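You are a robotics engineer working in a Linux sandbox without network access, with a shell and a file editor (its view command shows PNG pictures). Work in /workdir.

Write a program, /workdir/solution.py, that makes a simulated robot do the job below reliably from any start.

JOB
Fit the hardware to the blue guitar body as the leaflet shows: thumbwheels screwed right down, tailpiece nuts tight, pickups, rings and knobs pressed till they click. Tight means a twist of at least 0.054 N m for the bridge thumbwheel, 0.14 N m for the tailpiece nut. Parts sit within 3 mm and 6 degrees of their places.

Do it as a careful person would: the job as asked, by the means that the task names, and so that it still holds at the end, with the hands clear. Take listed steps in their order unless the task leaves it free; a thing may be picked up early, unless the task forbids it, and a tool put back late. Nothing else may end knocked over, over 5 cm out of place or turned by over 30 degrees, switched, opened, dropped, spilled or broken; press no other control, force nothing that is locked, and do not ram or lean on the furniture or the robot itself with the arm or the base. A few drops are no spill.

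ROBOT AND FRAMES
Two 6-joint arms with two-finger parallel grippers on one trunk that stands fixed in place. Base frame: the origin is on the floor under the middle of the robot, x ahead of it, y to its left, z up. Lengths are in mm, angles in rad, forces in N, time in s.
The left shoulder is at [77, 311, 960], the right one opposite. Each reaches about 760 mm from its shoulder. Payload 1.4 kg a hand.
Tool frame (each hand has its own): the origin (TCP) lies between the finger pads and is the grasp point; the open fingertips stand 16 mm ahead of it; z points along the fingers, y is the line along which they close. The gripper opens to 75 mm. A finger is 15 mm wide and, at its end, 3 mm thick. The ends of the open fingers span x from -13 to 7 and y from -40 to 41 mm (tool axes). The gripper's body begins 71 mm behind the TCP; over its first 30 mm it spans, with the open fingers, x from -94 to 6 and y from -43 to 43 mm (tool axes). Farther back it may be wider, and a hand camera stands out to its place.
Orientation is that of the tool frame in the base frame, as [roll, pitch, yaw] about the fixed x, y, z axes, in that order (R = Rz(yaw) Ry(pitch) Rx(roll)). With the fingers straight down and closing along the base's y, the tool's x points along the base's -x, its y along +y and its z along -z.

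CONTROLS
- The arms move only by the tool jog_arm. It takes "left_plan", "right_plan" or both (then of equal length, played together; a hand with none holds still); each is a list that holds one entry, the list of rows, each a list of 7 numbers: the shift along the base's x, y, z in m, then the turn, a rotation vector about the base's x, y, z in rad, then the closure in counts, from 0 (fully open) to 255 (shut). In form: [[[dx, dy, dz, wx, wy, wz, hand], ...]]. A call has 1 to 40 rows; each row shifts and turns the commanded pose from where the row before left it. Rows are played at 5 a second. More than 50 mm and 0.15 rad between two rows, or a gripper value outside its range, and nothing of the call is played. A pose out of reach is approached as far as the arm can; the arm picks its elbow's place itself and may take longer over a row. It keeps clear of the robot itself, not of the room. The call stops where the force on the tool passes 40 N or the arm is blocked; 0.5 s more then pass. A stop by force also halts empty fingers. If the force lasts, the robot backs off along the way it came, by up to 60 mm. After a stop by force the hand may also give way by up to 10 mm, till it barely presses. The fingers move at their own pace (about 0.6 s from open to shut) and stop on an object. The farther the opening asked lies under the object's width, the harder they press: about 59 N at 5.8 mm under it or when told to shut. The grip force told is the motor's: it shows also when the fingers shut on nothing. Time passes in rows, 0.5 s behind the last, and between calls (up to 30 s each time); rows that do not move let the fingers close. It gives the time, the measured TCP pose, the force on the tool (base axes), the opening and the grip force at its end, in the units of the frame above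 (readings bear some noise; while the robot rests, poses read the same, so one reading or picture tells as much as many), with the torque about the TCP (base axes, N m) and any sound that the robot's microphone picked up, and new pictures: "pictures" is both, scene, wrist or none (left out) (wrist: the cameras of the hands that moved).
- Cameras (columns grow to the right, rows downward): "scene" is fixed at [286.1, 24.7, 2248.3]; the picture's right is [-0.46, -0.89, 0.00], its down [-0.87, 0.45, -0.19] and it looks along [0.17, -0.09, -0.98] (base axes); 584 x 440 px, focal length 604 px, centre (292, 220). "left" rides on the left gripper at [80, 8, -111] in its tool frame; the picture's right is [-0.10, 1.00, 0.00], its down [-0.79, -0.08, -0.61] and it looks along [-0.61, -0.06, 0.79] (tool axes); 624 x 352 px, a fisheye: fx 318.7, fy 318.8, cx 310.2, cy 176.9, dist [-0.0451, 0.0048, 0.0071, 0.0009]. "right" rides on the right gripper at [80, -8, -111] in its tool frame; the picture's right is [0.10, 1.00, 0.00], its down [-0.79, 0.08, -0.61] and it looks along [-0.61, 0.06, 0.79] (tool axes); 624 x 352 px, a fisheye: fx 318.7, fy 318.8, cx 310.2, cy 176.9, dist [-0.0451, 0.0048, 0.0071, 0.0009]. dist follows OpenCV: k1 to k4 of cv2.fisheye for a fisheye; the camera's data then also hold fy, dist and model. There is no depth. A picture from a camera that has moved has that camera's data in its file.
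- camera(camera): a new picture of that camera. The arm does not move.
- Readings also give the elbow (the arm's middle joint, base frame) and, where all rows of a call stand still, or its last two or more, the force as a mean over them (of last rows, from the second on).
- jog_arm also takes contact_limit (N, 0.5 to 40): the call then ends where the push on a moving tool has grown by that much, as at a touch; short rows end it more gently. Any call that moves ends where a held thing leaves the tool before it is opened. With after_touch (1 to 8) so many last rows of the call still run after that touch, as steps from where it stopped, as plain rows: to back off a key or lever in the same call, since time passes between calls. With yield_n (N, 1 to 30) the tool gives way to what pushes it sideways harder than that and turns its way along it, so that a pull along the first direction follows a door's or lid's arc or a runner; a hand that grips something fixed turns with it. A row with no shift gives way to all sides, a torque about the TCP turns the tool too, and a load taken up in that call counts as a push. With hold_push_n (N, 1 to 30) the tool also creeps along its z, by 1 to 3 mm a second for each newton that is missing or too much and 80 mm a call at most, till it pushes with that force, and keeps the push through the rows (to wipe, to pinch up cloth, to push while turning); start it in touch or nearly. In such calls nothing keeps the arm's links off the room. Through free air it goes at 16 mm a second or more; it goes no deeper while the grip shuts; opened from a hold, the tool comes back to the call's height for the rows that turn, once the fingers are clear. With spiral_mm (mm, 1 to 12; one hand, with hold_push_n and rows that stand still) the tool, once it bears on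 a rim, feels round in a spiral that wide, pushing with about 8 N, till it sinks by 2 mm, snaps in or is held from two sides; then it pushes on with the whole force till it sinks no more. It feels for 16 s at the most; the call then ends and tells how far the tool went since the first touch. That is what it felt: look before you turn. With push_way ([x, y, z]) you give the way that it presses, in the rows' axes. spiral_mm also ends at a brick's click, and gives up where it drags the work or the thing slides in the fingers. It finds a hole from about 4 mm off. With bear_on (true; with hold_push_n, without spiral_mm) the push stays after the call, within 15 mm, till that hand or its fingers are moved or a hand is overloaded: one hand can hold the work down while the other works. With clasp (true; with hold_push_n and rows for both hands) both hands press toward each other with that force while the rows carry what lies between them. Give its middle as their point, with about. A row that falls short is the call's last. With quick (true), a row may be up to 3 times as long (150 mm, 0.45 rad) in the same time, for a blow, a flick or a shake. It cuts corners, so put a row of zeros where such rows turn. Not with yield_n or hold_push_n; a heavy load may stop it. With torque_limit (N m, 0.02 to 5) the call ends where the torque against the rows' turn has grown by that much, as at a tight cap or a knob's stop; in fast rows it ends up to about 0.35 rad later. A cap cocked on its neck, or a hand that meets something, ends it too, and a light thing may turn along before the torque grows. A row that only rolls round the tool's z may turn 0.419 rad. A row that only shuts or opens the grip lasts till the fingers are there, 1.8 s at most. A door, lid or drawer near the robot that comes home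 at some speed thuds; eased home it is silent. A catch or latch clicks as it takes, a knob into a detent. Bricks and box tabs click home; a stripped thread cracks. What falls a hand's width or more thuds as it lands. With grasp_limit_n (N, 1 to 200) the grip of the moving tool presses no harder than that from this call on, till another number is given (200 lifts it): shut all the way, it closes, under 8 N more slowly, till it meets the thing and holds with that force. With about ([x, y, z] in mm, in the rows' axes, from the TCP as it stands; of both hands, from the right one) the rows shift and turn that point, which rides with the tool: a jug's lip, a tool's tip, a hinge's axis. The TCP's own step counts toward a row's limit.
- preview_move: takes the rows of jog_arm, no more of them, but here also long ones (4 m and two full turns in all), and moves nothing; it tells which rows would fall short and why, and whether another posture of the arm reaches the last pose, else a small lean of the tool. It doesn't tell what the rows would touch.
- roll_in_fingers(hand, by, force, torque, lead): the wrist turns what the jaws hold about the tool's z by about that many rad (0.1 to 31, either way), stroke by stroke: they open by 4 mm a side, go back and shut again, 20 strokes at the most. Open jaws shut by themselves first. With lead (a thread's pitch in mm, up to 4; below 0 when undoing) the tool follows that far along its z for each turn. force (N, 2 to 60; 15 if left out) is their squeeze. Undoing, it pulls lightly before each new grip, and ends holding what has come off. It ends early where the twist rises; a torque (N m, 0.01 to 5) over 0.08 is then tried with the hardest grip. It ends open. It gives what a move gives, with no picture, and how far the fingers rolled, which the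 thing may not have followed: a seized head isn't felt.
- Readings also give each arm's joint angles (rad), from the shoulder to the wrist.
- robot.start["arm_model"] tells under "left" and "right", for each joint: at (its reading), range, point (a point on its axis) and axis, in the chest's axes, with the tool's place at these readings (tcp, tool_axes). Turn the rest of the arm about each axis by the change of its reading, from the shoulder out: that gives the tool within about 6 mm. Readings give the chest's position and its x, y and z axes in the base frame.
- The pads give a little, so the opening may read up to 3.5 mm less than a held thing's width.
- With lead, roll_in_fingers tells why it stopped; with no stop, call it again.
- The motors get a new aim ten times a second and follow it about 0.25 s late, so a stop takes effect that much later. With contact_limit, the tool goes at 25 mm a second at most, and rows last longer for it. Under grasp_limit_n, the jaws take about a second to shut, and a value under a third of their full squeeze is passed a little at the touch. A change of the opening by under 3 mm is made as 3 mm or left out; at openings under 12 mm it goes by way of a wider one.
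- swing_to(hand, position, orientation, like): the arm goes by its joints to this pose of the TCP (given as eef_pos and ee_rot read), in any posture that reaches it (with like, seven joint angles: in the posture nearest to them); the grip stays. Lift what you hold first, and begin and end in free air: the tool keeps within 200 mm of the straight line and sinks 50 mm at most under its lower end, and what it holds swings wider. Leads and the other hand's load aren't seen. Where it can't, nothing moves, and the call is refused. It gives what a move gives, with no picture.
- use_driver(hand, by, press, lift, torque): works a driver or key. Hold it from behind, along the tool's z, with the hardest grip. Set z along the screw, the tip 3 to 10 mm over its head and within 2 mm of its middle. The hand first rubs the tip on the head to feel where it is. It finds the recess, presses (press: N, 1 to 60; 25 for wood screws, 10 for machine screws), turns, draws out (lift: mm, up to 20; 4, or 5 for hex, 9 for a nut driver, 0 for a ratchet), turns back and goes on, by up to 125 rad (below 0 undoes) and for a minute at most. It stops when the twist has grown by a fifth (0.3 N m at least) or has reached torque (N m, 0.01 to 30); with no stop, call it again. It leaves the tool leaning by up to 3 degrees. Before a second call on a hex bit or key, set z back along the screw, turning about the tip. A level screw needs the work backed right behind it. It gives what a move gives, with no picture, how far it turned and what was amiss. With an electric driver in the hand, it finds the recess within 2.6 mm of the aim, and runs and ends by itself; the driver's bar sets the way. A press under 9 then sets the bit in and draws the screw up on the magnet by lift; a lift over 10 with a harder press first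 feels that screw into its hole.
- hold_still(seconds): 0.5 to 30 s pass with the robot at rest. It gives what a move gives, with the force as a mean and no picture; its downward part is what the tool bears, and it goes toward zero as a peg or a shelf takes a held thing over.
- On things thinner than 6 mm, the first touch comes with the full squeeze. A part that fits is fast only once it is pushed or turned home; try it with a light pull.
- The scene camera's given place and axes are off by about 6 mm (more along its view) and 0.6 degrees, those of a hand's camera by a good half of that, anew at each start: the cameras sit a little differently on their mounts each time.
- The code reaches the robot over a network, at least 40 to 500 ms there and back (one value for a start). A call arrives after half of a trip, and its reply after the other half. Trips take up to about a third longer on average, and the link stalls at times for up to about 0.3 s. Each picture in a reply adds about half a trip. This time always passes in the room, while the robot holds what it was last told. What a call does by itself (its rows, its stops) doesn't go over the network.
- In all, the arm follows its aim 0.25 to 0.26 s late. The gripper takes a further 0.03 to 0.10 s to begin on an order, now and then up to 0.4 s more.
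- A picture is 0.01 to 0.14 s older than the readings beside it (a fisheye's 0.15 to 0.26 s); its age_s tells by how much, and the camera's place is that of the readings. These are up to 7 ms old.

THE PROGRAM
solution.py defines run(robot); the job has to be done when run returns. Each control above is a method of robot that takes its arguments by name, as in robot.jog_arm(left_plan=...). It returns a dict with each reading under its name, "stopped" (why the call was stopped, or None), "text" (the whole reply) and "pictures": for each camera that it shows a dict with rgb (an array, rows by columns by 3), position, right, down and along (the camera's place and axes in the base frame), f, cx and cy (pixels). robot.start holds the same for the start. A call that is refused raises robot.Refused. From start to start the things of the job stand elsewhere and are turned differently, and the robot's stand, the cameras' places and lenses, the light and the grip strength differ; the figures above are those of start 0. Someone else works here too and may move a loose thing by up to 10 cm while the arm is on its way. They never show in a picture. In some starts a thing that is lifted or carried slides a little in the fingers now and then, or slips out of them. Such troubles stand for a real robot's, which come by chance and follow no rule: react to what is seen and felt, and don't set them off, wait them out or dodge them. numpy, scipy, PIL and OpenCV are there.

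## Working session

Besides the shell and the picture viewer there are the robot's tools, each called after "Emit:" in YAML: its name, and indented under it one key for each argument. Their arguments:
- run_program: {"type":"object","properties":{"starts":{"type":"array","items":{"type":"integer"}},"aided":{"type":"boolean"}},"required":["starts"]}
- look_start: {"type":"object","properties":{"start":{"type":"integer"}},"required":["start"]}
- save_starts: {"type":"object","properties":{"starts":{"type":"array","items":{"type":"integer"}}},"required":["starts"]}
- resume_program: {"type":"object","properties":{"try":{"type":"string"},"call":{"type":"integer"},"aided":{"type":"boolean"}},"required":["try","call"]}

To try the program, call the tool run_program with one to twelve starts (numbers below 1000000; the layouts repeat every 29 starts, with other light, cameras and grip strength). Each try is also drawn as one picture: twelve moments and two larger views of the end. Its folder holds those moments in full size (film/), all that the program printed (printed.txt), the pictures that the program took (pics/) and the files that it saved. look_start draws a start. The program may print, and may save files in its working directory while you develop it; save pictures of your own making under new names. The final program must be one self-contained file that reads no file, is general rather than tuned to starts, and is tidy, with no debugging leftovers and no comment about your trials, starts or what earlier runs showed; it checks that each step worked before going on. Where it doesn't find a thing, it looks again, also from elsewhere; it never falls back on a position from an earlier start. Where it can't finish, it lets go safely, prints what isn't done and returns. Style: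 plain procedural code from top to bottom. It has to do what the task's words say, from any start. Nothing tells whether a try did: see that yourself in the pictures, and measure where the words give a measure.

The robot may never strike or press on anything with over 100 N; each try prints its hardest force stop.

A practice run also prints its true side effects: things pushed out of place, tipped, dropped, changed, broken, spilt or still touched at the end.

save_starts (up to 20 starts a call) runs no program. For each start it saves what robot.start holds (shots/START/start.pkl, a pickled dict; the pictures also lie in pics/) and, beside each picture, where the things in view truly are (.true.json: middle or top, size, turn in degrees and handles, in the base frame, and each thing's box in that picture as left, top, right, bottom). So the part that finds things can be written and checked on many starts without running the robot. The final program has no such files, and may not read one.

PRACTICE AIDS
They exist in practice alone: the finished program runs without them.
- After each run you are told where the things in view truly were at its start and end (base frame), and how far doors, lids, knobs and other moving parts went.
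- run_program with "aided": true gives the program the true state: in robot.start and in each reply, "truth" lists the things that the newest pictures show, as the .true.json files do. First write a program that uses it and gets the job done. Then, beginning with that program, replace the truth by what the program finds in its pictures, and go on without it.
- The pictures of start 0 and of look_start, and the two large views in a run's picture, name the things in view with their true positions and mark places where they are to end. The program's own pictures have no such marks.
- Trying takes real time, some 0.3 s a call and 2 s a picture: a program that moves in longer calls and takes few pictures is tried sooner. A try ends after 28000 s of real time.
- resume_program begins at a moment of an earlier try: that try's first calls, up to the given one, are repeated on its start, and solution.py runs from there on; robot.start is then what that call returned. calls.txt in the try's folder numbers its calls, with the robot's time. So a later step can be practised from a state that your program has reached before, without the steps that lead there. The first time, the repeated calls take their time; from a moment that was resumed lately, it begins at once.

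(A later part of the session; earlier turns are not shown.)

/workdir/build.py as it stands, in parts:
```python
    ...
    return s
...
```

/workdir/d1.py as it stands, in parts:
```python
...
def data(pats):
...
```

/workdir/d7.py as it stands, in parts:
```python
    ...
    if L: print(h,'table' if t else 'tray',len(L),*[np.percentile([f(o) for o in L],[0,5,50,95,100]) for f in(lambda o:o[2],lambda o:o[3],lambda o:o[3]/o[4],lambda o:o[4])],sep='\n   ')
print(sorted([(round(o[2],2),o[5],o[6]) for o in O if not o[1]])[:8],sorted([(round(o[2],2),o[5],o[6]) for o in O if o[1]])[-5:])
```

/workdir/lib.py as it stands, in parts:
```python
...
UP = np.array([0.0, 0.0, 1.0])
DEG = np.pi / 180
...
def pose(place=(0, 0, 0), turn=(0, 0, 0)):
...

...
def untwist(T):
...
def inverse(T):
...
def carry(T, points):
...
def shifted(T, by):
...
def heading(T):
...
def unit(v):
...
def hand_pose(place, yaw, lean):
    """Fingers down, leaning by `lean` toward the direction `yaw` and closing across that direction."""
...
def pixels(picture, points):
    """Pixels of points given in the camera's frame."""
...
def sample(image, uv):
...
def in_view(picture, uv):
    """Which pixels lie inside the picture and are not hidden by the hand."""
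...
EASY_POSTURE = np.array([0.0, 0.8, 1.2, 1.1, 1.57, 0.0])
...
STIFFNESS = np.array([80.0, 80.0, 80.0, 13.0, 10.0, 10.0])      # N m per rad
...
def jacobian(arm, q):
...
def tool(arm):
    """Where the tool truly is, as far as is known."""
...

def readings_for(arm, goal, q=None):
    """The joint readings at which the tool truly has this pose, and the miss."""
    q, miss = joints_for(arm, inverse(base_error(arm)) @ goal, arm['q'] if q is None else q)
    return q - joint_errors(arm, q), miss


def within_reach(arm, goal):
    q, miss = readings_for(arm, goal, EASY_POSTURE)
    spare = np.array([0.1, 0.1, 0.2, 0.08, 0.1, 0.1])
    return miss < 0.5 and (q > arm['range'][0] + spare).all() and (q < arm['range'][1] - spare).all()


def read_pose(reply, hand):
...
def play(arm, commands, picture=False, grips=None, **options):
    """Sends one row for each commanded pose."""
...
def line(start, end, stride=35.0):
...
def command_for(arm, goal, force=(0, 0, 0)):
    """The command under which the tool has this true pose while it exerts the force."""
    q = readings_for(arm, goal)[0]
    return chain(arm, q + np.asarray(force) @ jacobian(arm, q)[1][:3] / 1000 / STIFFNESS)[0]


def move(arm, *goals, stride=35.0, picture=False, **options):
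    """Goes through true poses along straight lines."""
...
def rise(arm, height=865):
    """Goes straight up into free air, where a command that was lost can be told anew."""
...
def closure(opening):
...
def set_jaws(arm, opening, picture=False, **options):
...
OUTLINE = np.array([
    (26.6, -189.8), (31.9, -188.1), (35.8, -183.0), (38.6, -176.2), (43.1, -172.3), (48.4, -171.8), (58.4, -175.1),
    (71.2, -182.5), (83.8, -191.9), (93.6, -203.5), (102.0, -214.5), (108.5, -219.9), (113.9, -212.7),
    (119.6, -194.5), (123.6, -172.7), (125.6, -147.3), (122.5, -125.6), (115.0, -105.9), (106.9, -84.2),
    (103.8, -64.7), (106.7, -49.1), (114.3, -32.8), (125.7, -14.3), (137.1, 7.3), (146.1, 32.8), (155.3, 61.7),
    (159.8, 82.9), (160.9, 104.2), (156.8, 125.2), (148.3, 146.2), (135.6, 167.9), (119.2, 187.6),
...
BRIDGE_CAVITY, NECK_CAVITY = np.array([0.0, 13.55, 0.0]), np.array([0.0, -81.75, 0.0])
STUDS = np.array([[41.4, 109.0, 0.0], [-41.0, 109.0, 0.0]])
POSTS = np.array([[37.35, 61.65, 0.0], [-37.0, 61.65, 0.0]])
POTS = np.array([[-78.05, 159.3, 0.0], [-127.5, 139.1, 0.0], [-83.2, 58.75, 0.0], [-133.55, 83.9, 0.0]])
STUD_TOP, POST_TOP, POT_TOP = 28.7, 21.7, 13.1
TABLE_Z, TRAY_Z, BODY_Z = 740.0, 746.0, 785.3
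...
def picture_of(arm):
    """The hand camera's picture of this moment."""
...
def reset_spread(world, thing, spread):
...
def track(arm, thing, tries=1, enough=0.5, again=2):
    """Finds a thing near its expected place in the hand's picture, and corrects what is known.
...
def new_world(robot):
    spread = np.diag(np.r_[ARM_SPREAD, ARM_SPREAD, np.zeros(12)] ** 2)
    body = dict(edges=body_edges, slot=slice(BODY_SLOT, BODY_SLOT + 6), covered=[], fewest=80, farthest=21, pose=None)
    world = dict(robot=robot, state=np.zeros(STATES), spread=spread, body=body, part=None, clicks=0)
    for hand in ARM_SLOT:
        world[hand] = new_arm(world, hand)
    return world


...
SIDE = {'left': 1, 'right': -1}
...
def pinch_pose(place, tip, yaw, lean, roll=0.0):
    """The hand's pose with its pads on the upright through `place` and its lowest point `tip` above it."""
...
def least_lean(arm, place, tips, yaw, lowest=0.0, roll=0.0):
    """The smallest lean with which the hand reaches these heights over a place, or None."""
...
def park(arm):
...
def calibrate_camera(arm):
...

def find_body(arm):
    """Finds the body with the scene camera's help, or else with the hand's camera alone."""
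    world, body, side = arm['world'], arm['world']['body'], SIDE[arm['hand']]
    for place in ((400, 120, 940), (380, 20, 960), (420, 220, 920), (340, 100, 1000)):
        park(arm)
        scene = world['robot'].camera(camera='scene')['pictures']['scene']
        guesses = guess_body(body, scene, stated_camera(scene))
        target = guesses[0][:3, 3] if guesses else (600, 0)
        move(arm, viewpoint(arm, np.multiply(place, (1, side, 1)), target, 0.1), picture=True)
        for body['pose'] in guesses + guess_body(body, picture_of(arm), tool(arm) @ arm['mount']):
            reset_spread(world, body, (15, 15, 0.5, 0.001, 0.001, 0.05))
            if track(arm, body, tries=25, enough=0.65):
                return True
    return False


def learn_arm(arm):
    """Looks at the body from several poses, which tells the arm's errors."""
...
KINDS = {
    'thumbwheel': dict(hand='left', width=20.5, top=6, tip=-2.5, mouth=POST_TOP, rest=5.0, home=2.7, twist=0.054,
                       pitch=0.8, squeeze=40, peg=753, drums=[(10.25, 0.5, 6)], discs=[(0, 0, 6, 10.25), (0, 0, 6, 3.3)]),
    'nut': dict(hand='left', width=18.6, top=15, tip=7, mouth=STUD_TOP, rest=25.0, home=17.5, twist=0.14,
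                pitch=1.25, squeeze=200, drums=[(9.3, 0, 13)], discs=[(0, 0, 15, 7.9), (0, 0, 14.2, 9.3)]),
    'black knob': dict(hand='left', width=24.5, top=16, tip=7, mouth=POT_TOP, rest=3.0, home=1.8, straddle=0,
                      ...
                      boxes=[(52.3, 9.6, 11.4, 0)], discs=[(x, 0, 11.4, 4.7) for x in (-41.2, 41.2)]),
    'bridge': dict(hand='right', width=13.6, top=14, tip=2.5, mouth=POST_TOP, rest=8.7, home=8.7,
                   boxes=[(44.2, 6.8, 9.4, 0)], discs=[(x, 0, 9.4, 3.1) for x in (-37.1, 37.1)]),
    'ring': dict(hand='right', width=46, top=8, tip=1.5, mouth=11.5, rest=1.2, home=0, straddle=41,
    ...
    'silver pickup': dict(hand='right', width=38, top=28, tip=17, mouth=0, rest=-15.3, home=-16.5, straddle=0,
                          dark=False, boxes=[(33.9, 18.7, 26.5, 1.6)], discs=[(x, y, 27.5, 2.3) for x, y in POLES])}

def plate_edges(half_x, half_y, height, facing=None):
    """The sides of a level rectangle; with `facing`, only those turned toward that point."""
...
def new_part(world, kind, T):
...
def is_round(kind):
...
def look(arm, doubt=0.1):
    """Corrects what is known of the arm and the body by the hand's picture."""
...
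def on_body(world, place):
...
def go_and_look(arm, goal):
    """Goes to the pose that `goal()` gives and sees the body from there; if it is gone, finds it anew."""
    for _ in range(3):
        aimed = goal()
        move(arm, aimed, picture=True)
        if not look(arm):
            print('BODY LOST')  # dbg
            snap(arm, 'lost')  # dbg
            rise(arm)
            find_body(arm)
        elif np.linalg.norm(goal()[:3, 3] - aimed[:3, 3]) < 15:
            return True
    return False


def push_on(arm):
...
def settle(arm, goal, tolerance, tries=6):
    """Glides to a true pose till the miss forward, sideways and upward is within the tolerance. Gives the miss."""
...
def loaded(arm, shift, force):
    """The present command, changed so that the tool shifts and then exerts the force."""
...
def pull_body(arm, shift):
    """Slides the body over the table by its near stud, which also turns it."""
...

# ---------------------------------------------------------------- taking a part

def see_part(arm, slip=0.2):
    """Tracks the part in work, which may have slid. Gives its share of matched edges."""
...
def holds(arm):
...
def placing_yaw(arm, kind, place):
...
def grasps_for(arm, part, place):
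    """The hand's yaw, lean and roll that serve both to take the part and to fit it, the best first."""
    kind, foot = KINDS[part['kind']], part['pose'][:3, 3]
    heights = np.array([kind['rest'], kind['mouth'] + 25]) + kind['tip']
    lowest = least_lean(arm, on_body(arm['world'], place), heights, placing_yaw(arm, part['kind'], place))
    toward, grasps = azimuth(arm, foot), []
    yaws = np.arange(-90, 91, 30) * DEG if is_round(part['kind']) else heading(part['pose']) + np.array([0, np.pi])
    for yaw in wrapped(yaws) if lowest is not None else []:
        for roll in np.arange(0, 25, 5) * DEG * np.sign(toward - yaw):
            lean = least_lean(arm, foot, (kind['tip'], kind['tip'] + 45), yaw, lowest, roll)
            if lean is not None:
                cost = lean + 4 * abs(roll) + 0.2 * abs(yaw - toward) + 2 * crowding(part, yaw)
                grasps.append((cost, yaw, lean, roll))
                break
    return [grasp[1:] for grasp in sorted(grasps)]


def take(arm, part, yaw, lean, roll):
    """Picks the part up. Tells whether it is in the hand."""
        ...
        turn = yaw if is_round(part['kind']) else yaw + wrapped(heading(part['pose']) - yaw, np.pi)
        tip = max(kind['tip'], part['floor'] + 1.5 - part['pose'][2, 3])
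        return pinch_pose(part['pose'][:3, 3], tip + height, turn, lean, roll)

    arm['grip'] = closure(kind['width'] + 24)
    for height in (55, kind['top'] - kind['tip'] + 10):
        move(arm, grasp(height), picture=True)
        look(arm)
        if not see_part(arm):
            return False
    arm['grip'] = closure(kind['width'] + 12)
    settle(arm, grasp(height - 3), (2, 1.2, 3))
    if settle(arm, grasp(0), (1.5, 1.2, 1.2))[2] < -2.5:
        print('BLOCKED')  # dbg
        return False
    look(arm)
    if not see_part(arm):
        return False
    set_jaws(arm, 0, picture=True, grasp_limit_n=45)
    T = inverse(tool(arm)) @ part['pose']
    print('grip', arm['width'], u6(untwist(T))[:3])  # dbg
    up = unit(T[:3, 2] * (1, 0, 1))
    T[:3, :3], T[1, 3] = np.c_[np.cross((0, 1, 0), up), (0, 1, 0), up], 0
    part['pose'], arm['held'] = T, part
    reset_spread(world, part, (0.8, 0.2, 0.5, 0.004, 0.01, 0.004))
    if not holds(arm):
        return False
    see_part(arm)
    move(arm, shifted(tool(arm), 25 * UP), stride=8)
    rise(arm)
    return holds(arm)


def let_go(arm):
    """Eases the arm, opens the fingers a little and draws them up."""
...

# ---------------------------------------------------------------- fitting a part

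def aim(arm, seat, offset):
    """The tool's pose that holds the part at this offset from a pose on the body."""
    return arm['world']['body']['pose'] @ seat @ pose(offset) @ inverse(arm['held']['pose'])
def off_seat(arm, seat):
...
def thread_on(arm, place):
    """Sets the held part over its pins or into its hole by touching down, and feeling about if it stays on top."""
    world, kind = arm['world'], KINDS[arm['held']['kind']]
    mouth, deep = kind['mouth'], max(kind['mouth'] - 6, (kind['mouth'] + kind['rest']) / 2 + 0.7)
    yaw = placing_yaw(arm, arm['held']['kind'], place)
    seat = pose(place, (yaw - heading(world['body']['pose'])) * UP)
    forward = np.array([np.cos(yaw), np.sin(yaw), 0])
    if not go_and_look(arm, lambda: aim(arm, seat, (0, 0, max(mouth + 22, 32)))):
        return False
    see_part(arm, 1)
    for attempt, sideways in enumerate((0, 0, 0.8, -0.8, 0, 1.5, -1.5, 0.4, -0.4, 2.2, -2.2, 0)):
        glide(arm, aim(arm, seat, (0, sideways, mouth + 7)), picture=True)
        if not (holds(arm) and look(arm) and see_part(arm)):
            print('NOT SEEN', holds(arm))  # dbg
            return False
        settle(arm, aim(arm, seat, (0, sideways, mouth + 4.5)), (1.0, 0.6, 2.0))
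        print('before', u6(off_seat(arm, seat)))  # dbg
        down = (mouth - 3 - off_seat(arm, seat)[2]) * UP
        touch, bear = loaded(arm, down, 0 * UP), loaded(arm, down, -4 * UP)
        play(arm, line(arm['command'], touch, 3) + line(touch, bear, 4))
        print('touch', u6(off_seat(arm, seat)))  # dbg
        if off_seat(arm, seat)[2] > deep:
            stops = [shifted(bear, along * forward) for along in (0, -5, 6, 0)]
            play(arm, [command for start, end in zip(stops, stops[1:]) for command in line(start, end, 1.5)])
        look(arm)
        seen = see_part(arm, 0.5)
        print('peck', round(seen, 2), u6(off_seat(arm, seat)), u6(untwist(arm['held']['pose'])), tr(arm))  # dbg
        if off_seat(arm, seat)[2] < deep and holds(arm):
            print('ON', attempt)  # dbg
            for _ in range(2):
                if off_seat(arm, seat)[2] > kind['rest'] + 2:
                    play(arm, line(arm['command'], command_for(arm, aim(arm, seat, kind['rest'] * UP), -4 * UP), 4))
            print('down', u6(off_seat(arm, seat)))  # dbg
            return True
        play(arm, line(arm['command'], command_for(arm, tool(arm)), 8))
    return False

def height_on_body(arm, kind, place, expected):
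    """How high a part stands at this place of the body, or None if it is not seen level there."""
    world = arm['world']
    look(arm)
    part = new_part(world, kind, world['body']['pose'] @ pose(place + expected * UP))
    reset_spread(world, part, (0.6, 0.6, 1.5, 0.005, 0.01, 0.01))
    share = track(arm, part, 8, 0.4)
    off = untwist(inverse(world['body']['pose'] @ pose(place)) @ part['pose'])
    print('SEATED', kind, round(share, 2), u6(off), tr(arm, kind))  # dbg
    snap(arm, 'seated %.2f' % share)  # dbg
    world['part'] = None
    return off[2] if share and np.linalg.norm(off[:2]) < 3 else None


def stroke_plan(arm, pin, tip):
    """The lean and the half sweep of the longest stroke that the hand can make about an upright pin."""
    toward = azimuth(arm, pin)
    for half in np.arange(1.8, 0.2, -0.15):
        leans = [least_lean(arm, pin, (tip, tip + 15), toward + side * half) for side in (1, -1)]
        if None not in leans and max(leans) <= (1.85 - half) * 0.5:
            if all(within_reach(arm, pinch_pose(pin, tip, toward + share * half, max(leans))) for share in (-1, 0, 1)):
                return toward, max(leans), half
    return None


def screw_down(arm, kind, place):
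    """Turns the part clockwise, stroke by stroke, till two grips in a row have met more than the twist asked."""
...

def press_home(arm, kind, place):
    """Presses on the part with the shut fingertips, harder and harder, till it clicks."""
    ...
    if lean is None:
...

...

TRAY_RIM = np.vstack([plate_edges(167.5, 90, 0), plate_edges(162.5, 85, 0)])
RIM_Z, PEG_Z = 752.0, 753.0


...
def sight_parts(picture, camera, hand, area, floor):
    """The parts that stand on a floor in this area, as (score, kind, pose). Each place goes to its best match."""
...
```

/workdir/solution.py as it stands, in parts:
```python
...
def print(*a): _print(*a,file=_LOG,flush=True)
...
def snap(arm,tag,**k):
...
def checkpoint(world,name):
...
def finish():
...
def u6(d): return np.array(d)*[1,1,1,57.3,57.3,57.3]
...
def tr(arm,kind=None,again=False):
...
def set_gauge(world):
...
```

```bash
cd /workdir && sed -i 's/^    felt=.*/    felt=(g-A*c[:,0]\/255>B)|(g+A2*c[:,0]\/255<B2)/; s/^O=\[\]/import sys;A,B,A2,B2=map(float,sys.argv[1:]);O=[]/; s/for f in(lambda o:o\[2\].*\],sep.*/for f in(lambda o:o[2],)])/; s/round(o\[2\],2)/float(round(o[2],2))/g' d7.py && for p in "0.2 0.81 0.2 0.63" "0.3 0.77 0.3 0.66" "0.4 0.72 0.4 0.72" "0.3 0.73 0.3 0.70"; do echo $p; python3 d7.py $p; done
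```

```text
0.2 0.81 0.2 0.63
left tray 186 [0.18 0.52 0.75 0.89 0.94]
left table 17 [0.   0.   0.   0.11 0.11]
right tray 162 [0.19 0.35 0.58 0.78 0.84]
[(0.18, 'thumbwheel', 2), (0.19, 'silver pickup', 54), (0.2, 'silver pickup', 57), (0.22, 'thumbwheel', 0), (0.29, 'black pickup', 5), (0.29, 'black pickup', 17), (0.29, 'black pickup', 54), (0.29, 'silver pickup', 58)] [(0.03, 'nut', 65), (0.04, 'black knob', 12), (0.11, 'black knob', 10), (0.11, 'black knob', 36), (0.11, 'gold knob', 51)]
0.3 0.77 0.3 0.66
left tray 186 [0.06 0.49 0.74 0.87 0.97]
left table 17 [0.   0.   0.   0.12 0.15]
right tray 162 [0.23 0.35 0.55 0.78 0.84]
[(0.06, 'thumbwheel', 2), (0.1, 'thumbwheel', 0), (0.19, 'thumbwheel', 0), (0.23, 'silver pickup', 54), (0.24, 'nut', 2), (0.24, 'ring', 4), (0.25, 'silver pickup', 57), (0.25, 'silver pickup', 72)] [(0.04, 'black knob', 26), (0.1, 'black knob', 24), (0.11, 'black knob', 10), (0.11, 'gold knob', 51), (0.15, 'black knob', 36)]
0.4 0.72 0.4 0.72
left tray 186 [0.07 0.49 0.75 0.89 1.  ]
left table 17 [0.   0.   0.   0.16 0.17]
right tray 162 [0.29 0.42 0.59 0.78 0.87]
[(0.07, 'thumbwheel', 2), (0.08, 'thumbwheel', 0), (0.15, 'thumbwheel', 0), (0.21, 'nut', 2), (0.29, 'ring', 4), (0.32, 'nut', 0), (0.33, 'silver pickup', 54), (0.33, 'silver pickup', 57)] [(0.07, 'black knob', 26), (0.11, 'gold knob', 51), (0.14, 'black knob', 10), (0.15, 'black knob', 24), (0.17, 'black knob', 36)]
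0.3 0.73 0.3 0.70
left tray 186 [0.4  0.61 0.78 0.93 1.  ]
left table 17 [0.   0.   0.   0.18 0.19]
right tray 162 [0.36 0.46 0.64 0.8  0.87]
[(0.36, 'silver pickup', 57), (0.37, 'silver pickup', 54), (0.39, 'silver pickup', 58), (0.4, 'thumbwheel', 0), (0.4, 'thumbwheel', 2), (0.44, 'ring', 4), (0.44, 'silver pickup', 86), (0.44, 'tailpiece', 71)] [(0.08, 'black knob', 26), (0.12, 'gold knob', 51), (0.15, 'black knob', 10), (0.18, 'black knob', 24), (0.19, 'black knob', 36)]
```

```bash
cd /workdir && cp -r src src_old2 && python3 - <<'E'
def sub(f,*pairs):
    s=open('src/'+f).read()
    for a,b in zip(pairs[::2],pairs[1::2]):
        assert s.count(a)==1,(f,a,s.count(a));s=s.replace(a,b)
    open('src/'+f,'w').write(s)
sub('b_arm.py','''def readings_for(arm, goal, q=None):''','''def readings_for(arm, goal):''',
 '''goal, arm['q'] if q is None else q)''','''goal)''','readings_for(arm, goal, EASY_POSTURE)','readings_for(arm, goal)')
sub('e_parts.py',"pitch=1.25, squeeze=200, drums","pitch=1.25, squeeze=200, dark=False, drums")
s=open('src/f_work.py').read()
a=s.index('# ---------------------------------------------------------------- taking a part')
open('src/f_work.py','w').write(s[:a].rstrip()+'\n')
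open('src/h_fit.py','w').write('\n\n'+s[a:])
sub('f_work.py','''        move(arm, aimed, picture=True)
''','''        move(arm, shifted(aimed, max(tool(arm)[2, 3] - aimed[2, 3], 0) * UP), aimed, picture=True)
''','''            rise(arm)
            find_body(arm)
        elif''','''            find_body(arm)
        elif''','''        rise(arm)
        find_body(arm)
''','''        find_body(arm)
''')
sub('h_fit.py',"2 * crowding(part, yaw)","0.7 * crowding(part, yaw)",
'''        if not see_part(arm):
            return False
    arm['grip']''','''        if not see_part(arm):
            return False
        print('   Z', part['pose'][:3, 3], part['floor'], tr(arm, part['kind']))  # dbg
    arm['grip']''',
'''    part['pose'], arm['held'] = T, part
''','''    part['pose'], part['taken'], arm['held'] = T, tool(arm), part
''',
'''

# ---------------------------------------------------------------- fitting a part
''','''

def put_back(arm):
    """Sets the held part down where it was taken."""
    taken = arm['held']['taken']
    rise(arm)
    move(arm, shifted(taken, (tool(arm)[2, 3] - taken[2, 3]) * UP), shifted(taken, 12 * UP))
    settle(arm, taken, (1.5, 1.5, 1))
    let_go(arm)


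# ---------------------------------------------------------------- fitting a part
''',
'''    see_part(arm, 1)
    for attempt''','''    see_part(arm, 1)
    ahead = 0.0
    for attempt''',
"settle(arm, aim(arm, seat, (0, sideways, mouth + 4.5))","settle(arm, aim(arm, seat, (ahead, sideways, mouth + 4.5))",
'''        if off_seat(arm, seat)[2] > deep:
            stops = [shifted(bear, along * forward) for along in (0, -5, 6, 0)]
''','''        landed = off_seat(arm, seat)
        if landed[2] > deep:
            ahead = np.clip(ahead - 0.7 * landed[0], -4, 4)
            stops = [shifted(bear, -np.sign(landed[0]) * along * forward) for along in (0, 8, -6, 0)]
''',
"if off_seat(arm, seat)[2] < deep and holds(arm):","if off_seat(arm, seat)[2] < deep and np.hypot(*off_seat(arm, seat)[:2]) < 4 and holds(arm):")
s=open('src/h_fit.py').read()
a=s.index('def height_on_body');b=s.index('def stroke_plan')
s=s[:a]+'''def sits_at(arm, kind, place, height):
    """Whether the part is seen level at this place and height, from where the hand is or from other sides."""
    world, yaw = arm['world'], placing_yaw(arm, kind, place)
    seat = pose(place + height * UP)
    for turn in (None, 0, 0.5, -0.5):
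        if turn is not None:
            tip = KINDS[kind]['top'] + 25
            lean = least_lean(arm, on_body(world, seat[:3, 3]), [tip], yaw + turn)
            arm['grip'] = closure(75)
            if lean is None or not go_and_look(arm, lambda: pinch_pose(on_body(world, seat[:3, 3]), tip, yaw + turn, lean)):
                continue
        look(arm)
        part = new_part(world, kind, world['body']['pose'] @ seat)
        reset_spread(world, part, (0.6, 0.6, 1.5, 0.005, 0.02, 0.01))
        share = track(arm, part, 8, 0.55)
        off = untwist(inverse(world['body']['pose'] @ seat) @ part['pose'])
        print('SEATED', kind, turn, round(share, 2), u6(off), tr(arm, kind))  # dbg
        snap(arm, 'seated %.2f' % share)  # dbg
        world['part'] = None
        if share and np.hypot(*off[:2]) < 2.5 and -2 < off[2] < 2.5 and np.hypot(*off[3:5]) < 3 * DEG:
            return True
    return False


'''+s[b:]
a=s.index('def press_home')
s=s[:a]+'''def bear_down(arm, gap):
    """Crosses a gap downward and presses harder and harder, till a click or as hard as the soft joints allow."""
    world, clicks = arm['world'], arm['world']['clicks']
    most = min(30, 0.178 / np.abs(jacobian(arm, arm['q'])[1][2] / 1000 / STIFFNESS).max())
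    commands = [loaded(arm, -gap * UP, -share * most * UP) for share in (0, 0.4, 0.6, 0.8, 1)]
    play(arm, line(arm['command'], commands[0], 3))
    for command in commands[1:]:
        reply = play(arm, line(arm['command'], command, 6) + [command])
        print('PUSH', round(most), push_on(arm), tool(arm)[:3, 3], tr(arm, None, True))  # dbg
        if world['clicks'] > clicks or reply['stopped'] or push_on(arm) < 5:
            break
    if not reply['stopped'] and push_on(arm) > 5:
        play(arm, line(arm['command'], commands[0], 12))
    arm['synced'] = False


def press_on(arm, kind, place):
    """Presses on the part's middle with the fingertips; for a ring they straddle the pickup."""
    world, spot = arm['world'], place + (KINDS[kind]['rest'] + KINDS[kind]['top']) * UP
    yaw = placing_yaw(arm, kind, place)
    lean = least_lean(arm, on_body(world, spot), (0, 20), yaw, 14 * DEG)

    def touch(height):
        return hand_pose(on_body(world, spot + height * UP), yaw, lean) @ pose((-5.3, 0, -16))

    arm['grip'] = closure(KINDS[kind]['straddle'])
    if lean is not None and go_and_look(arm, lambda: touch(22)):
        gap = 6 - settle(arm, touch(4), (1.5, 0.8, 2))[2]
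        bear_down(arm, gap)
        arm['grip'] = closure(50)
        move(arm, shifted(tool(arm), 40 * UP), picture=True)
'''
open('src/h_fit.py','w').write(s)
sub('g_find.py','''TRAY_RIM = np.vstack([plate_edges(167.5, 90, 0), plate_edges(162.5, 85, 0)])
RIM_Z, PEG_Z = 752.0, 753.0
''','''# Where a hand looks from: ahead of the robot, and to its own side of where the body lay.
TRAY_VIEWS = [(350, 345), (500, 345), (350, 450), (490, 450)]
OTHER_VIEWS = [(510, 395), (420, 300), (300, 400), (420, 540), (570, 330), (560, 470), (450, 220), (300, 230)]
BODY_VIEWS = [(400, 120), (260, 100), (400, 0), (260, 0), (400, -100)]
AROUND = np.arange(-180, 180, 15) * DEG
''')
s=open('src/g_find.py').read()
s+='''

def felt_around(picture, camera, foot, radii):
    """Which spots on circles about a part show a tray's green or red felt."""
    spots = foot + np.multiply.outer(radii, np.c_[np.cos(AROUND), np.sin(AROUND), 0 * AROUND])
    red, green, _ = np.moveaxis(sample(picture['rgb'], pixels(picture, carry(inverse(camera), spots))) + 1.0, -1, 0)
    return (green / red - red / 850 > 0.73) | (green / red + red / 850 < 0.7)


def crowding(part, yaw):
    """How much else than bare floor lies where the fingers go at this yaw of the hand."""
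    return part['clutter'][np.abs(np.cos(AROUND - yaw)) < 0.45].mean()


def over_body(world, point):
    x, y, _ = carry(inverse(world['body']['pose']), point)
    return cv2.pointPolygonTest(np.float32(OUTLINE), (x, y), False) > 0


def loose_part(arm, kind, floor):
    """A part of this kind that the hand's picture shows loose on the table's level or on the body, or None."""
    world, picture, camera = arm['world'], picture_of(arm), tool(arm) @ arm['mount']
    eye, area = camera[:3, 3], tool(arm)[:2, 3] + np.array([(-120, -200), (220, 200)])
    width, top = KINDS[kind]['width'], KINDS[kind]['top']
    for score, name, T in sight_parts(picture, camera, arm['hand'], area, floor):
        ray = (T[:3, 3] + top * UP - eye) / (T[2, 3] + top - eye[2])
        fitted = any(np.linalg.norm(on_body(world, place)[:2] - T[:2, 3]) < 12 for place in world['fitted'])
        if name != kind or score < KINDS[kind].get('sure', 0.85) or fitted:
            continue
        if over_body(world, eye + ray * (BODY_Z + top - eye[2])) != (floor == BODY_Z):
            continue
        felt = felt_around(picture, camera, np.r_[T[:2, 3], floor], width / 2 + np.arange(4, 23, 3))
        in_sight = np.cos(AROUND - np.arctan2(ray[1], ray[0])) > -0.7
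        on_felt = felt[:3, in_sight].mean() > 0.28
        if floor == TRAY_Z and not on_felt:
            floor = TABLE_Z
        foot = KINDS[kind].get('peg', floor) if floor == TRAY_Z else floor
        part = new_part(world, kind, pose(eye + ray * (foot + top - eye[2]) - top * UP, heading(T) * UP))
        part.update(floor=floor, clutter=np.mean(felt != on_felt, 0))
        reset_spread(world, part, (4, 4, 1.2 + (foot > floor), 0.002, 0.002, 1e-4 if is_round(kind) else 0.03))
        print('FOUND', kind, round(score, 2), part['pose'][:3, 3], round(felt[:3, in_sight].mean(), 2), arm['reply']['time'])  # dbg
        return part
    return None


def find_part(arm, kind, first):
    """Looks for a loose part over the tray, beginning with one of the views, then around it and on the body."""
    world, first = arm['world'], first % len(TRAY_VIEWS)
    for view in TRAY_VIEWS[first:] + TRAY_VIEWS[:first] + OTHER_VIEWS + BODY_VIEWS:
        place = (view[0], world['middle'] + SIDE[arm['hand']] * view[1], 860)
        poses = [T for T in (hand_pose(place, 0, lean) for lean in np.arange(0.1, 0.7, 0.05)) if within_reach(arm, T)]
        if not poses:
            continue
        rise(arm)
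        arm['grip'] = closure(75)
        move(arm, poses[0], picture=True)
        look(arm)
        snap(arm, 'over', kind=kind, view=view)  # dbg
        part = loose_part(arm, kind, TRAY_Z) or view in BODY_VIEWS and loose_part(arm, kind, BODY_Z)
        if part:
            return part
    return None
'''
open('src/g_find.py','w').write(s)
sub('e_parts.py',"mouth=POST_TOP, rest=8.7, home=8.7,\n                   boxes","mouth=POST_TOP, rest=8.7, home=8.7,\n                   sure=1.0, boxes",
 "dark=False, boxes=[(33.9,","dark=False, sure=0.74, boxes=[(33.9,")
E
cat > src/i_job.py <<'E'


# ---------------------------------------------------------------- the job

# The leaflet's steps: the part, its place on the body, and the pins or cavity that it hides.
STEPS = [('tailpiece', STUDS.mean(0), STUDS), ('thumbwheel', POSTS[0], []), ('thumbwheel', POSTS[1], []),
         ('bridge', POSTS.mean(0), POSTS), ('nut', STUDS[0], []), ('nut', STUDS[1], []),
         ('black pickup', BRIDGE_CAVITY, [BRIDGE_CAVITY]), ('silver pickup', NECK_CAVITY, [NECK_CAVITY]),
         ('ring', BRIDGE_CAVITY, []), ('ring', NECK_CAVITY, []),
         ('black knob', POTS[0], [POTS[0]]), ('black knob', POTS[1], [POTS[1]]),
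         ('gold knob', POTS[2], [POTS[2]]), ('gold knob', POTS[3], [POTS[3]])]
PULL = np.array([-185.0, 0, 0])


def get_ready(world):
    """Finds the body, learns both arms' errors, and draws the body to where upright fingers reach it."""
    left, right, body = world['left'], world['right'], world['body']
    park(right)
    park(left)
    calibrate_camera(left)
    if not find_body(left) or not (learn_arm(left) or learn_arm(left)):
        return False
    park(left)
    calibrate_camera(right)
    if not (learn_arm(right) or find_body(right) and learn_arm(right)):
        return False
    park(right)
    world['middle'], goal = body['pose'][1, 3], body['pose'][:3, 3] + PULL
    print('BODY', u6(untwist(body['pose'])))  # dbg
    for _ in range(6):
        way = (goal - body['pose'][:3, 3]) * (1, 1, 0)
        if way[0] > -25:
            return True
        pull_body(left, way / np.ceil(np.linalg.norm(way) / 85))
        print('pull', u6(untwist(body['pose'])))  # dbg
    return False


def set_on(arm, kind, place, hides):
    """Fetches a part and sets it loosely on its seat. One that doesn't go on is put back and taken anew."""
    body = arm['world']['body']
    for attempt in range(8):
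        part = find_part(arm, kind, attempt)
        if part is None:
            return False
        grasps = grasps_for(arm, part, place)
        print('FETCH', kind, np.array(grasps[:2]).ravel() / DEG)  # dbg
        if not grasps or not take(arm, part, *grasps[attempt // 2 % len(grasps)]):
            print('TAKE FAILED', arm['width'])  # dbg
            let_go(arm)
            continue
        on = thread_on(arm, place)
        if not on and holds(arm):
            print('PUT BACK')  # dbg
            put_back(arm)
            continue
        if on and kind == 'ring' and place[1] > 0:  # dbg
            set_jaws(arm, 0, grasp_limit_n=200); bear_down(arm, 1)  # dbg
        let_go(arm)
        if sits_at(arm, kind, place, KINDS[kind]['rest']) or on:
            body['covered'] += list(hides)
            return True
        print('LOST IT')  # dbg
    return False


def fit(arm, kind, place, hides):
    """Does one step of the leaflet and tells whether it is seen, felt or heard to be done."""
    world, clicks = arm['world'], arm['world']['clicks']
    if not set_on(arm, kind, place, hides):
        return False
    for _ in range(3):
        fast = True
        if 'twist' in KINDS[kind]:
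            fast = screw_down(arm, kind, place)
            let_go(arm)
        elif 'straddle' in KINDS[kind] and world['clicks'] == clicks:
            press_on(arm, kind, place)
            fast = world['clicks'] > clicks
        if fast and sits_at(arm, kind, place, KINDS[kind]['home']):
            world['fitted'].append(place)
            return True
        rise(arm)
    return False


def clear_away(arm):
    if holds(arm):
        put_back(arm)
    elif tool(arm)[2, 3] < 855:
        let_go(arm)
    park(arm)


def run(robot):
    world, done = new_world(robot), 0
    arm = world['left']
    try:
        for kind, place, hides in STEPS if get_ready(world) else []:
            if arm is not world[KINDS[kind]['hand']]:
                park(arm)
                arm = world[KINDS[kind]['hand']]
            if not fit(arm, kind, place, hides):
                break
            done += 1
    except robot.Refused as refusal:
        print('The robot refused a move:', refusal)
        arm.update(command=read_pose(arm['reply'], arm['hand']), synced=False)
    clear_away(arm)
    print('Not done: ' + ', '.join(step[0] for step in STEPS[done:]) if STEPS[done:] else 'All parts are fitted.')
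E
sed -i "s/body=body, part=None, clicks=0)/body=body, part=None, clicks=0, fitted=[])/" src/c_see.py
cat > ex14.py <<'E'
def steps(world,first,last=14):
    arm=world['left']
    for n,(kind,place,hides) in list(enumerate(STEPS))[first:last]:
        if arm is not world[KINDS[kind]['hand']]: park(arm);arm=world[KINDS[kind]['hand']]
        try: r=fit(arm,kind,place,hides)
        except world['robot'].Refused as e: r='REFUSED %s'%e;print(_tb.format_exc());arm.update(command=read_pose(arm['reply'],arm['hand']),synced=False)
        print('DONE',n,kind,r,arm['reply']['time'])
        if r is not True: _print('FAILED',n,kind,r);clear_away(arm)
        checkpoint(world,'s%d'%n)
    clear_away(arm)
def run(robot):
    try:
        for t in robot.start.get('truth',[]): TRUTH.setdefault(t['name'],[]).append(t)
        world=new_world(robot);print('READY',get_ready(world));set_gauge(world);checkpoint(world,'near')
        steps(world,0)
    except Exception: _tb.print_exc();print(_tb.format_exc())
    finally: finish()
E
python3 build.py ex14.py && python3 -m pyflakes solution.py 2>&1 | head; cat > d8.py <<'E'
from d1 import *
import lib
D=data(['022_start16','022_start24','022_start7'])
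lib.print=print
for s in D[:8]+D[14:22]+D[28:36]:
    world=dict(body=dict(pose=s['body']),fitted=[],spread=np.zeros((56,56)));lib.tool=lambda a:s['tool']
    arm=dict(world=world,picture=s['pic'],mount=s['mount'],hand=s['hand'],reply=dict(time=s['time']))
    for kind in (['nut','black knob','gold knob'] if s['hand']=='left' else ['silver pickup'] if s['view']%2 else []):
        p=lib.loose_part(arm,kind,746.)
        if p: print('    ',s['run'],s['view'],np.array([crowding(p,y*DEG) for y in range(-90,90,30)]))
E
python3 d8.py
```

```text
python3.13: No module named pyflakes
FOUND nut 1.07 [515.45 301.61 746.  ] 1.0 109.8
     022_start16 0 [0.38 0.1  0.   0.   0.05 0.31]
FOUND black knob 1.03 [373.77 520.89 740.  ] 0.0 109.8
     022_start16 0 [0.02 0.14 0.21 0.1  0.   0.  ]
FOUND gold knob 1.03 [443.42 376.13 746.  ] 0.96 109.8
     022_start16 0 [0.31 0.24 0.07 0.   0.02 0.17]
FOUND nut 0.99 [484.86 398.8  746.  ] 1.0 112.0
     022_start16 1 [0.1  0.14 0.14 0.17 0.1  0.02]
FOUND nut 1.07 [485.51 398.47 746.  ] 1.0 114.3
     022_start16 2 [0.31 0.14 0.21 0.21 0.19 0.31]
FOUND black knob 1.1 [375.76 297.82 746.  ] 1.0 114.3
     022_start16 2 [0.02 0.   0.   0.05 0.17 0.14]
FOUND gold knob 0.86 [446.41 299.2  746.  ] 0.94 114.3
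     022_start16 2 [0.17 0.02 0.   0.12 0.33 0.38]
FOUND nut 1.04 [516.73 301.25 746.  ] 0.98 117.2
     022_start16 3 [0.07 0.   0.02 0.12 0.31 0.29]
FOUND gold knob 1.32 [446.63 299.3  746.  ] 0.96 117.2
     022_start16 3 [0.02 0.   0.1  0.17 0.26 0.19]
FOUND silver pickup 0.82 [ 600.93 -394.    746.  ] 0.8 125.1
     022_start16 1 [0.57 0.31 0.12 0.17 0.33 0.52]
FOUND silver pickup 0.84 [ 600.66 -393.72  746.  ] 0.78 130.4
     022_start16 3 [0.64 0.52 0.48 0.26 0.12 0.29]
FOUND nut 0.97 [536.14 459.01 746.  ] 0.74 96.9
     022_start24 0 [0.38 0.5  0.36 0.19 0.14 0.12]
FOUND black knob 1.06 [400.84 334.42 746.  ] 0.98 96.9
     022_start24 0 [0.12 0.02 0.   0.05 0.17 0.17]
FOUND gold knob 1.08 [492.4  329.81 746.  ] 0.96 96.9
     022_start24 0 [0.33 0.1  0.05 0.12 0.19 0.38]
FOUND nut 0.98 [553.13 312.03 746.  ] 0.85 98.8
     022_start24 1 [0.14 0.24 0.43 0.45 0.5  0.43]
FOUND gold knob 0.99 [498.91 508.05 740.  ] 0.0 98.8
     022_start24 1 [0. 0. 0. 0. 0. 0.]
FOUND nut 0.98 [536.16 459.03 746.  ] 0.63 101.0
     022_start24 2 [0.38 0.43 0.5  0.5  0.48 0.52]
FOUND black knob 1.19 [400.88 334.58 746.  ] 1.0 101.0
     022_start24 2 [0.02 0.   0.   0.05 0.05 0.02]
FOUND gold knob 1.06 [499.9  507.04 740.  ] 0.0 101.0
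     022_start24 2 [0.21 0.07 0.   0.   0.   0.07]
FOUND nut 0.99 [535.96 458.87 746.  ] 0.63 103.6
     022_start24 3 [0.21 0.31 0.48 0.5  0.57 0.5 ]
FOUND gold knob 1.21 [492.83 329.64 746.  ] 0.98 103.6
     022_start24 3 [0.07 0.   0.1  0.24 0.14 0.17]
FOUND silver pickup 0.94 [ 653.18 -331.93  746.  ] 0.37 110.8
     022_start24 1 [0.86 0.71 0.31 0.21 0.31 0.67]
FOUND nut 0.94 [533.78 463.88 746.  ] 0.72 386.6
     022_start24 0 [0.36 0.48 0.38 0.24 0.17 0.17]
FOUND black knob 1.06 [400.01 339.47 746.  ] 0.98 386.6
     022_start24 0 [0.12 0.02 0.02 0.07 0.14 0.17]
FOUND gold knob 1.05 [490.75 335.24 746.  ] 0.96 386.6
     022_start24 0 [0.33 0.12 0.12 0.17 0.21 0.36]
FOUND nut 1.02 [513.45 399.3  746.  ] 1.0 103.8
     022_start7 0 [0.38 0.24 0.   0.   0.   0.1 ]
FOUND black knob 1.17 [338.68 395.17 746.  ] 0.87 103.8
     022_start7 0 [0.4  0.33 0.07 0.02 0.07 0.31]
FOUND gold knob 1.0 [446.8  304.81 746.  ] 0.94 103.8
     022_start7 0 [0.29 0.12 0.05 0.05 0.14 0.29]
FOUND nut 1.02 [532.56 267.6  746.  ] 0.8 105.9
     022_start7 1 [0.14 0.24 0.48 0.5  0.5  0.43]
FOUND nut 1.05 [514.35 399.29 746.  ] 1.0 108.1
     022_start7 2 [0.31 0.05 0.1  0.14 0.1  0.33]
FOUND black knob 1.1 [339.14 395.49 746.  ] 0.85 108.1
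     022_start7 2 [0.45 0.33 0.1  0.07 0.1  0.33]
FOUND gold knob 1.2 [447.15 304.78 746.  ] 0.94 108.1
     022_start7 2 [0.17 0.02 0.   0.14 0.38 0.38]
FOUND nut 1.06 [514.94 399.16 746.  ] 0.98 110.9
     022_start7 3 [0.14 0.02 0.05 0.14 0.17 0.21]
FOUND gold knob 1.3 [448.   304.58 746.  ] 0.96 110.9
     022_start7 3 [0.02 0.   0.1  0.19 0.14 0.14]
```

```bash
cd /workdir && cat > ed.py <<'E'
def sub(f,*pairs):
    s=open('/workdir/src/'+f).read()
    for a,b in zip(pairs[::2],pairs[1::2]):
        assert s.count(a)==1,(f,a,s.count(a));s=s.replace(a,b)
    open('/workdir/src/'+f,'w').write(s)
def between(f,a,b,new):
    s=open('/workdir/src/'+f).read();i=s.index(a);j=s.index(b,i) if b else len(s)
    open('/workdir/src/'+f,'w').write(s[:i]+new+s[j:])
E
python3 - <<'E'
from ed import *
between('g_find.py','def felt_around','def over_body','''def felt_around(picture, camera, foot, radii):
    """Which spots on circles about a part show a tray's green or red felt, and which are in sight at all."""
    out = np.c_[np.cos(AROUND), np.sin(AROUND), 0 * AROUND]
    uv = pixels(picture, carry(inverse(camera), foot + np.multiply.outer(radii, out)))
    red, green, _ = np.moveaxis(sample(picture['rgb'], uv) + 1.0, -1, 0)
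    seen = in_view(picture, uv) & (out[:, :2] @ unit((foot - camera[:3, 3])[:2]) < 0.7)
    return seen & ((green / red - red / 850 > 0.73) | (green / red + red / 850 < 0.7)), seen


def crowding(part, yaw):
    """How much a tray beside the part is in the fingers' way at this yaw of the hand, from 0 to 1."""
    in_way = np.sin(AROUND - yaw) ** 2 + 0.4 * np.maximum(np.cos(AROUND - yaw), 0)
    return part['beside'] @ in_way / (part['beside'].sum() + 1)


''')
sub('g_find.py',"felt = felt_around(","felt, seen = felt_around(","""        in_sight = np.cos(AROUND - np.arctan2(ray[1], ray[0])) > -0.7
        on_felt = felt[:3, in_sight].mean() > 0.28
        if floor == TRAY_Z and not on_felt:""","""        if floor == TRAY_Z and felt[:3].sum() < 0.33 * seen[:3].sum():""",
"clutter=np.mean(felt != on_felt, 0)","beside=felt.mean(0) * (floor == TABLE_Z)","felt[:3, in_sight].mean()","felt[:3].sum() / seen[:3].sum()")
sub('h_fit.py',"0.7 * crowding(part, yaw)","1.5 * crowding(part, yaw)")
E
python3 build.py ex14.py; sed -i "s/D=data.*/D=data(['022_start15','022_start24','022_start3'])/; s/for s in D.*/for s in [s for s in D if s['hand']=='left' and s['time']<140]:/; s/if p: print/if p and p['floor']<745: print/" d8.py; python3 d8.py | grep -v "746\.  *\] \(1.0\|0.[6-9]\)"
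```

```text
FOUND gold knob 0.99 [498.91 508.05 740.  ] 0.0 98.8
     022_start24 1 [0. 0. 0. 0. 0. 0.]
FOUND gold knob 1.06 [499.9  507.04 740.  ] 0.0 101.0
     022_start24 2 [0. 0. 0. 0. 0. 0.]
FOUND nut 1.09 [493.97 511.48 740.  ] 0.0 124.7
     022_start3 2 [0. 0. 0. 0. 0. 0.]
```

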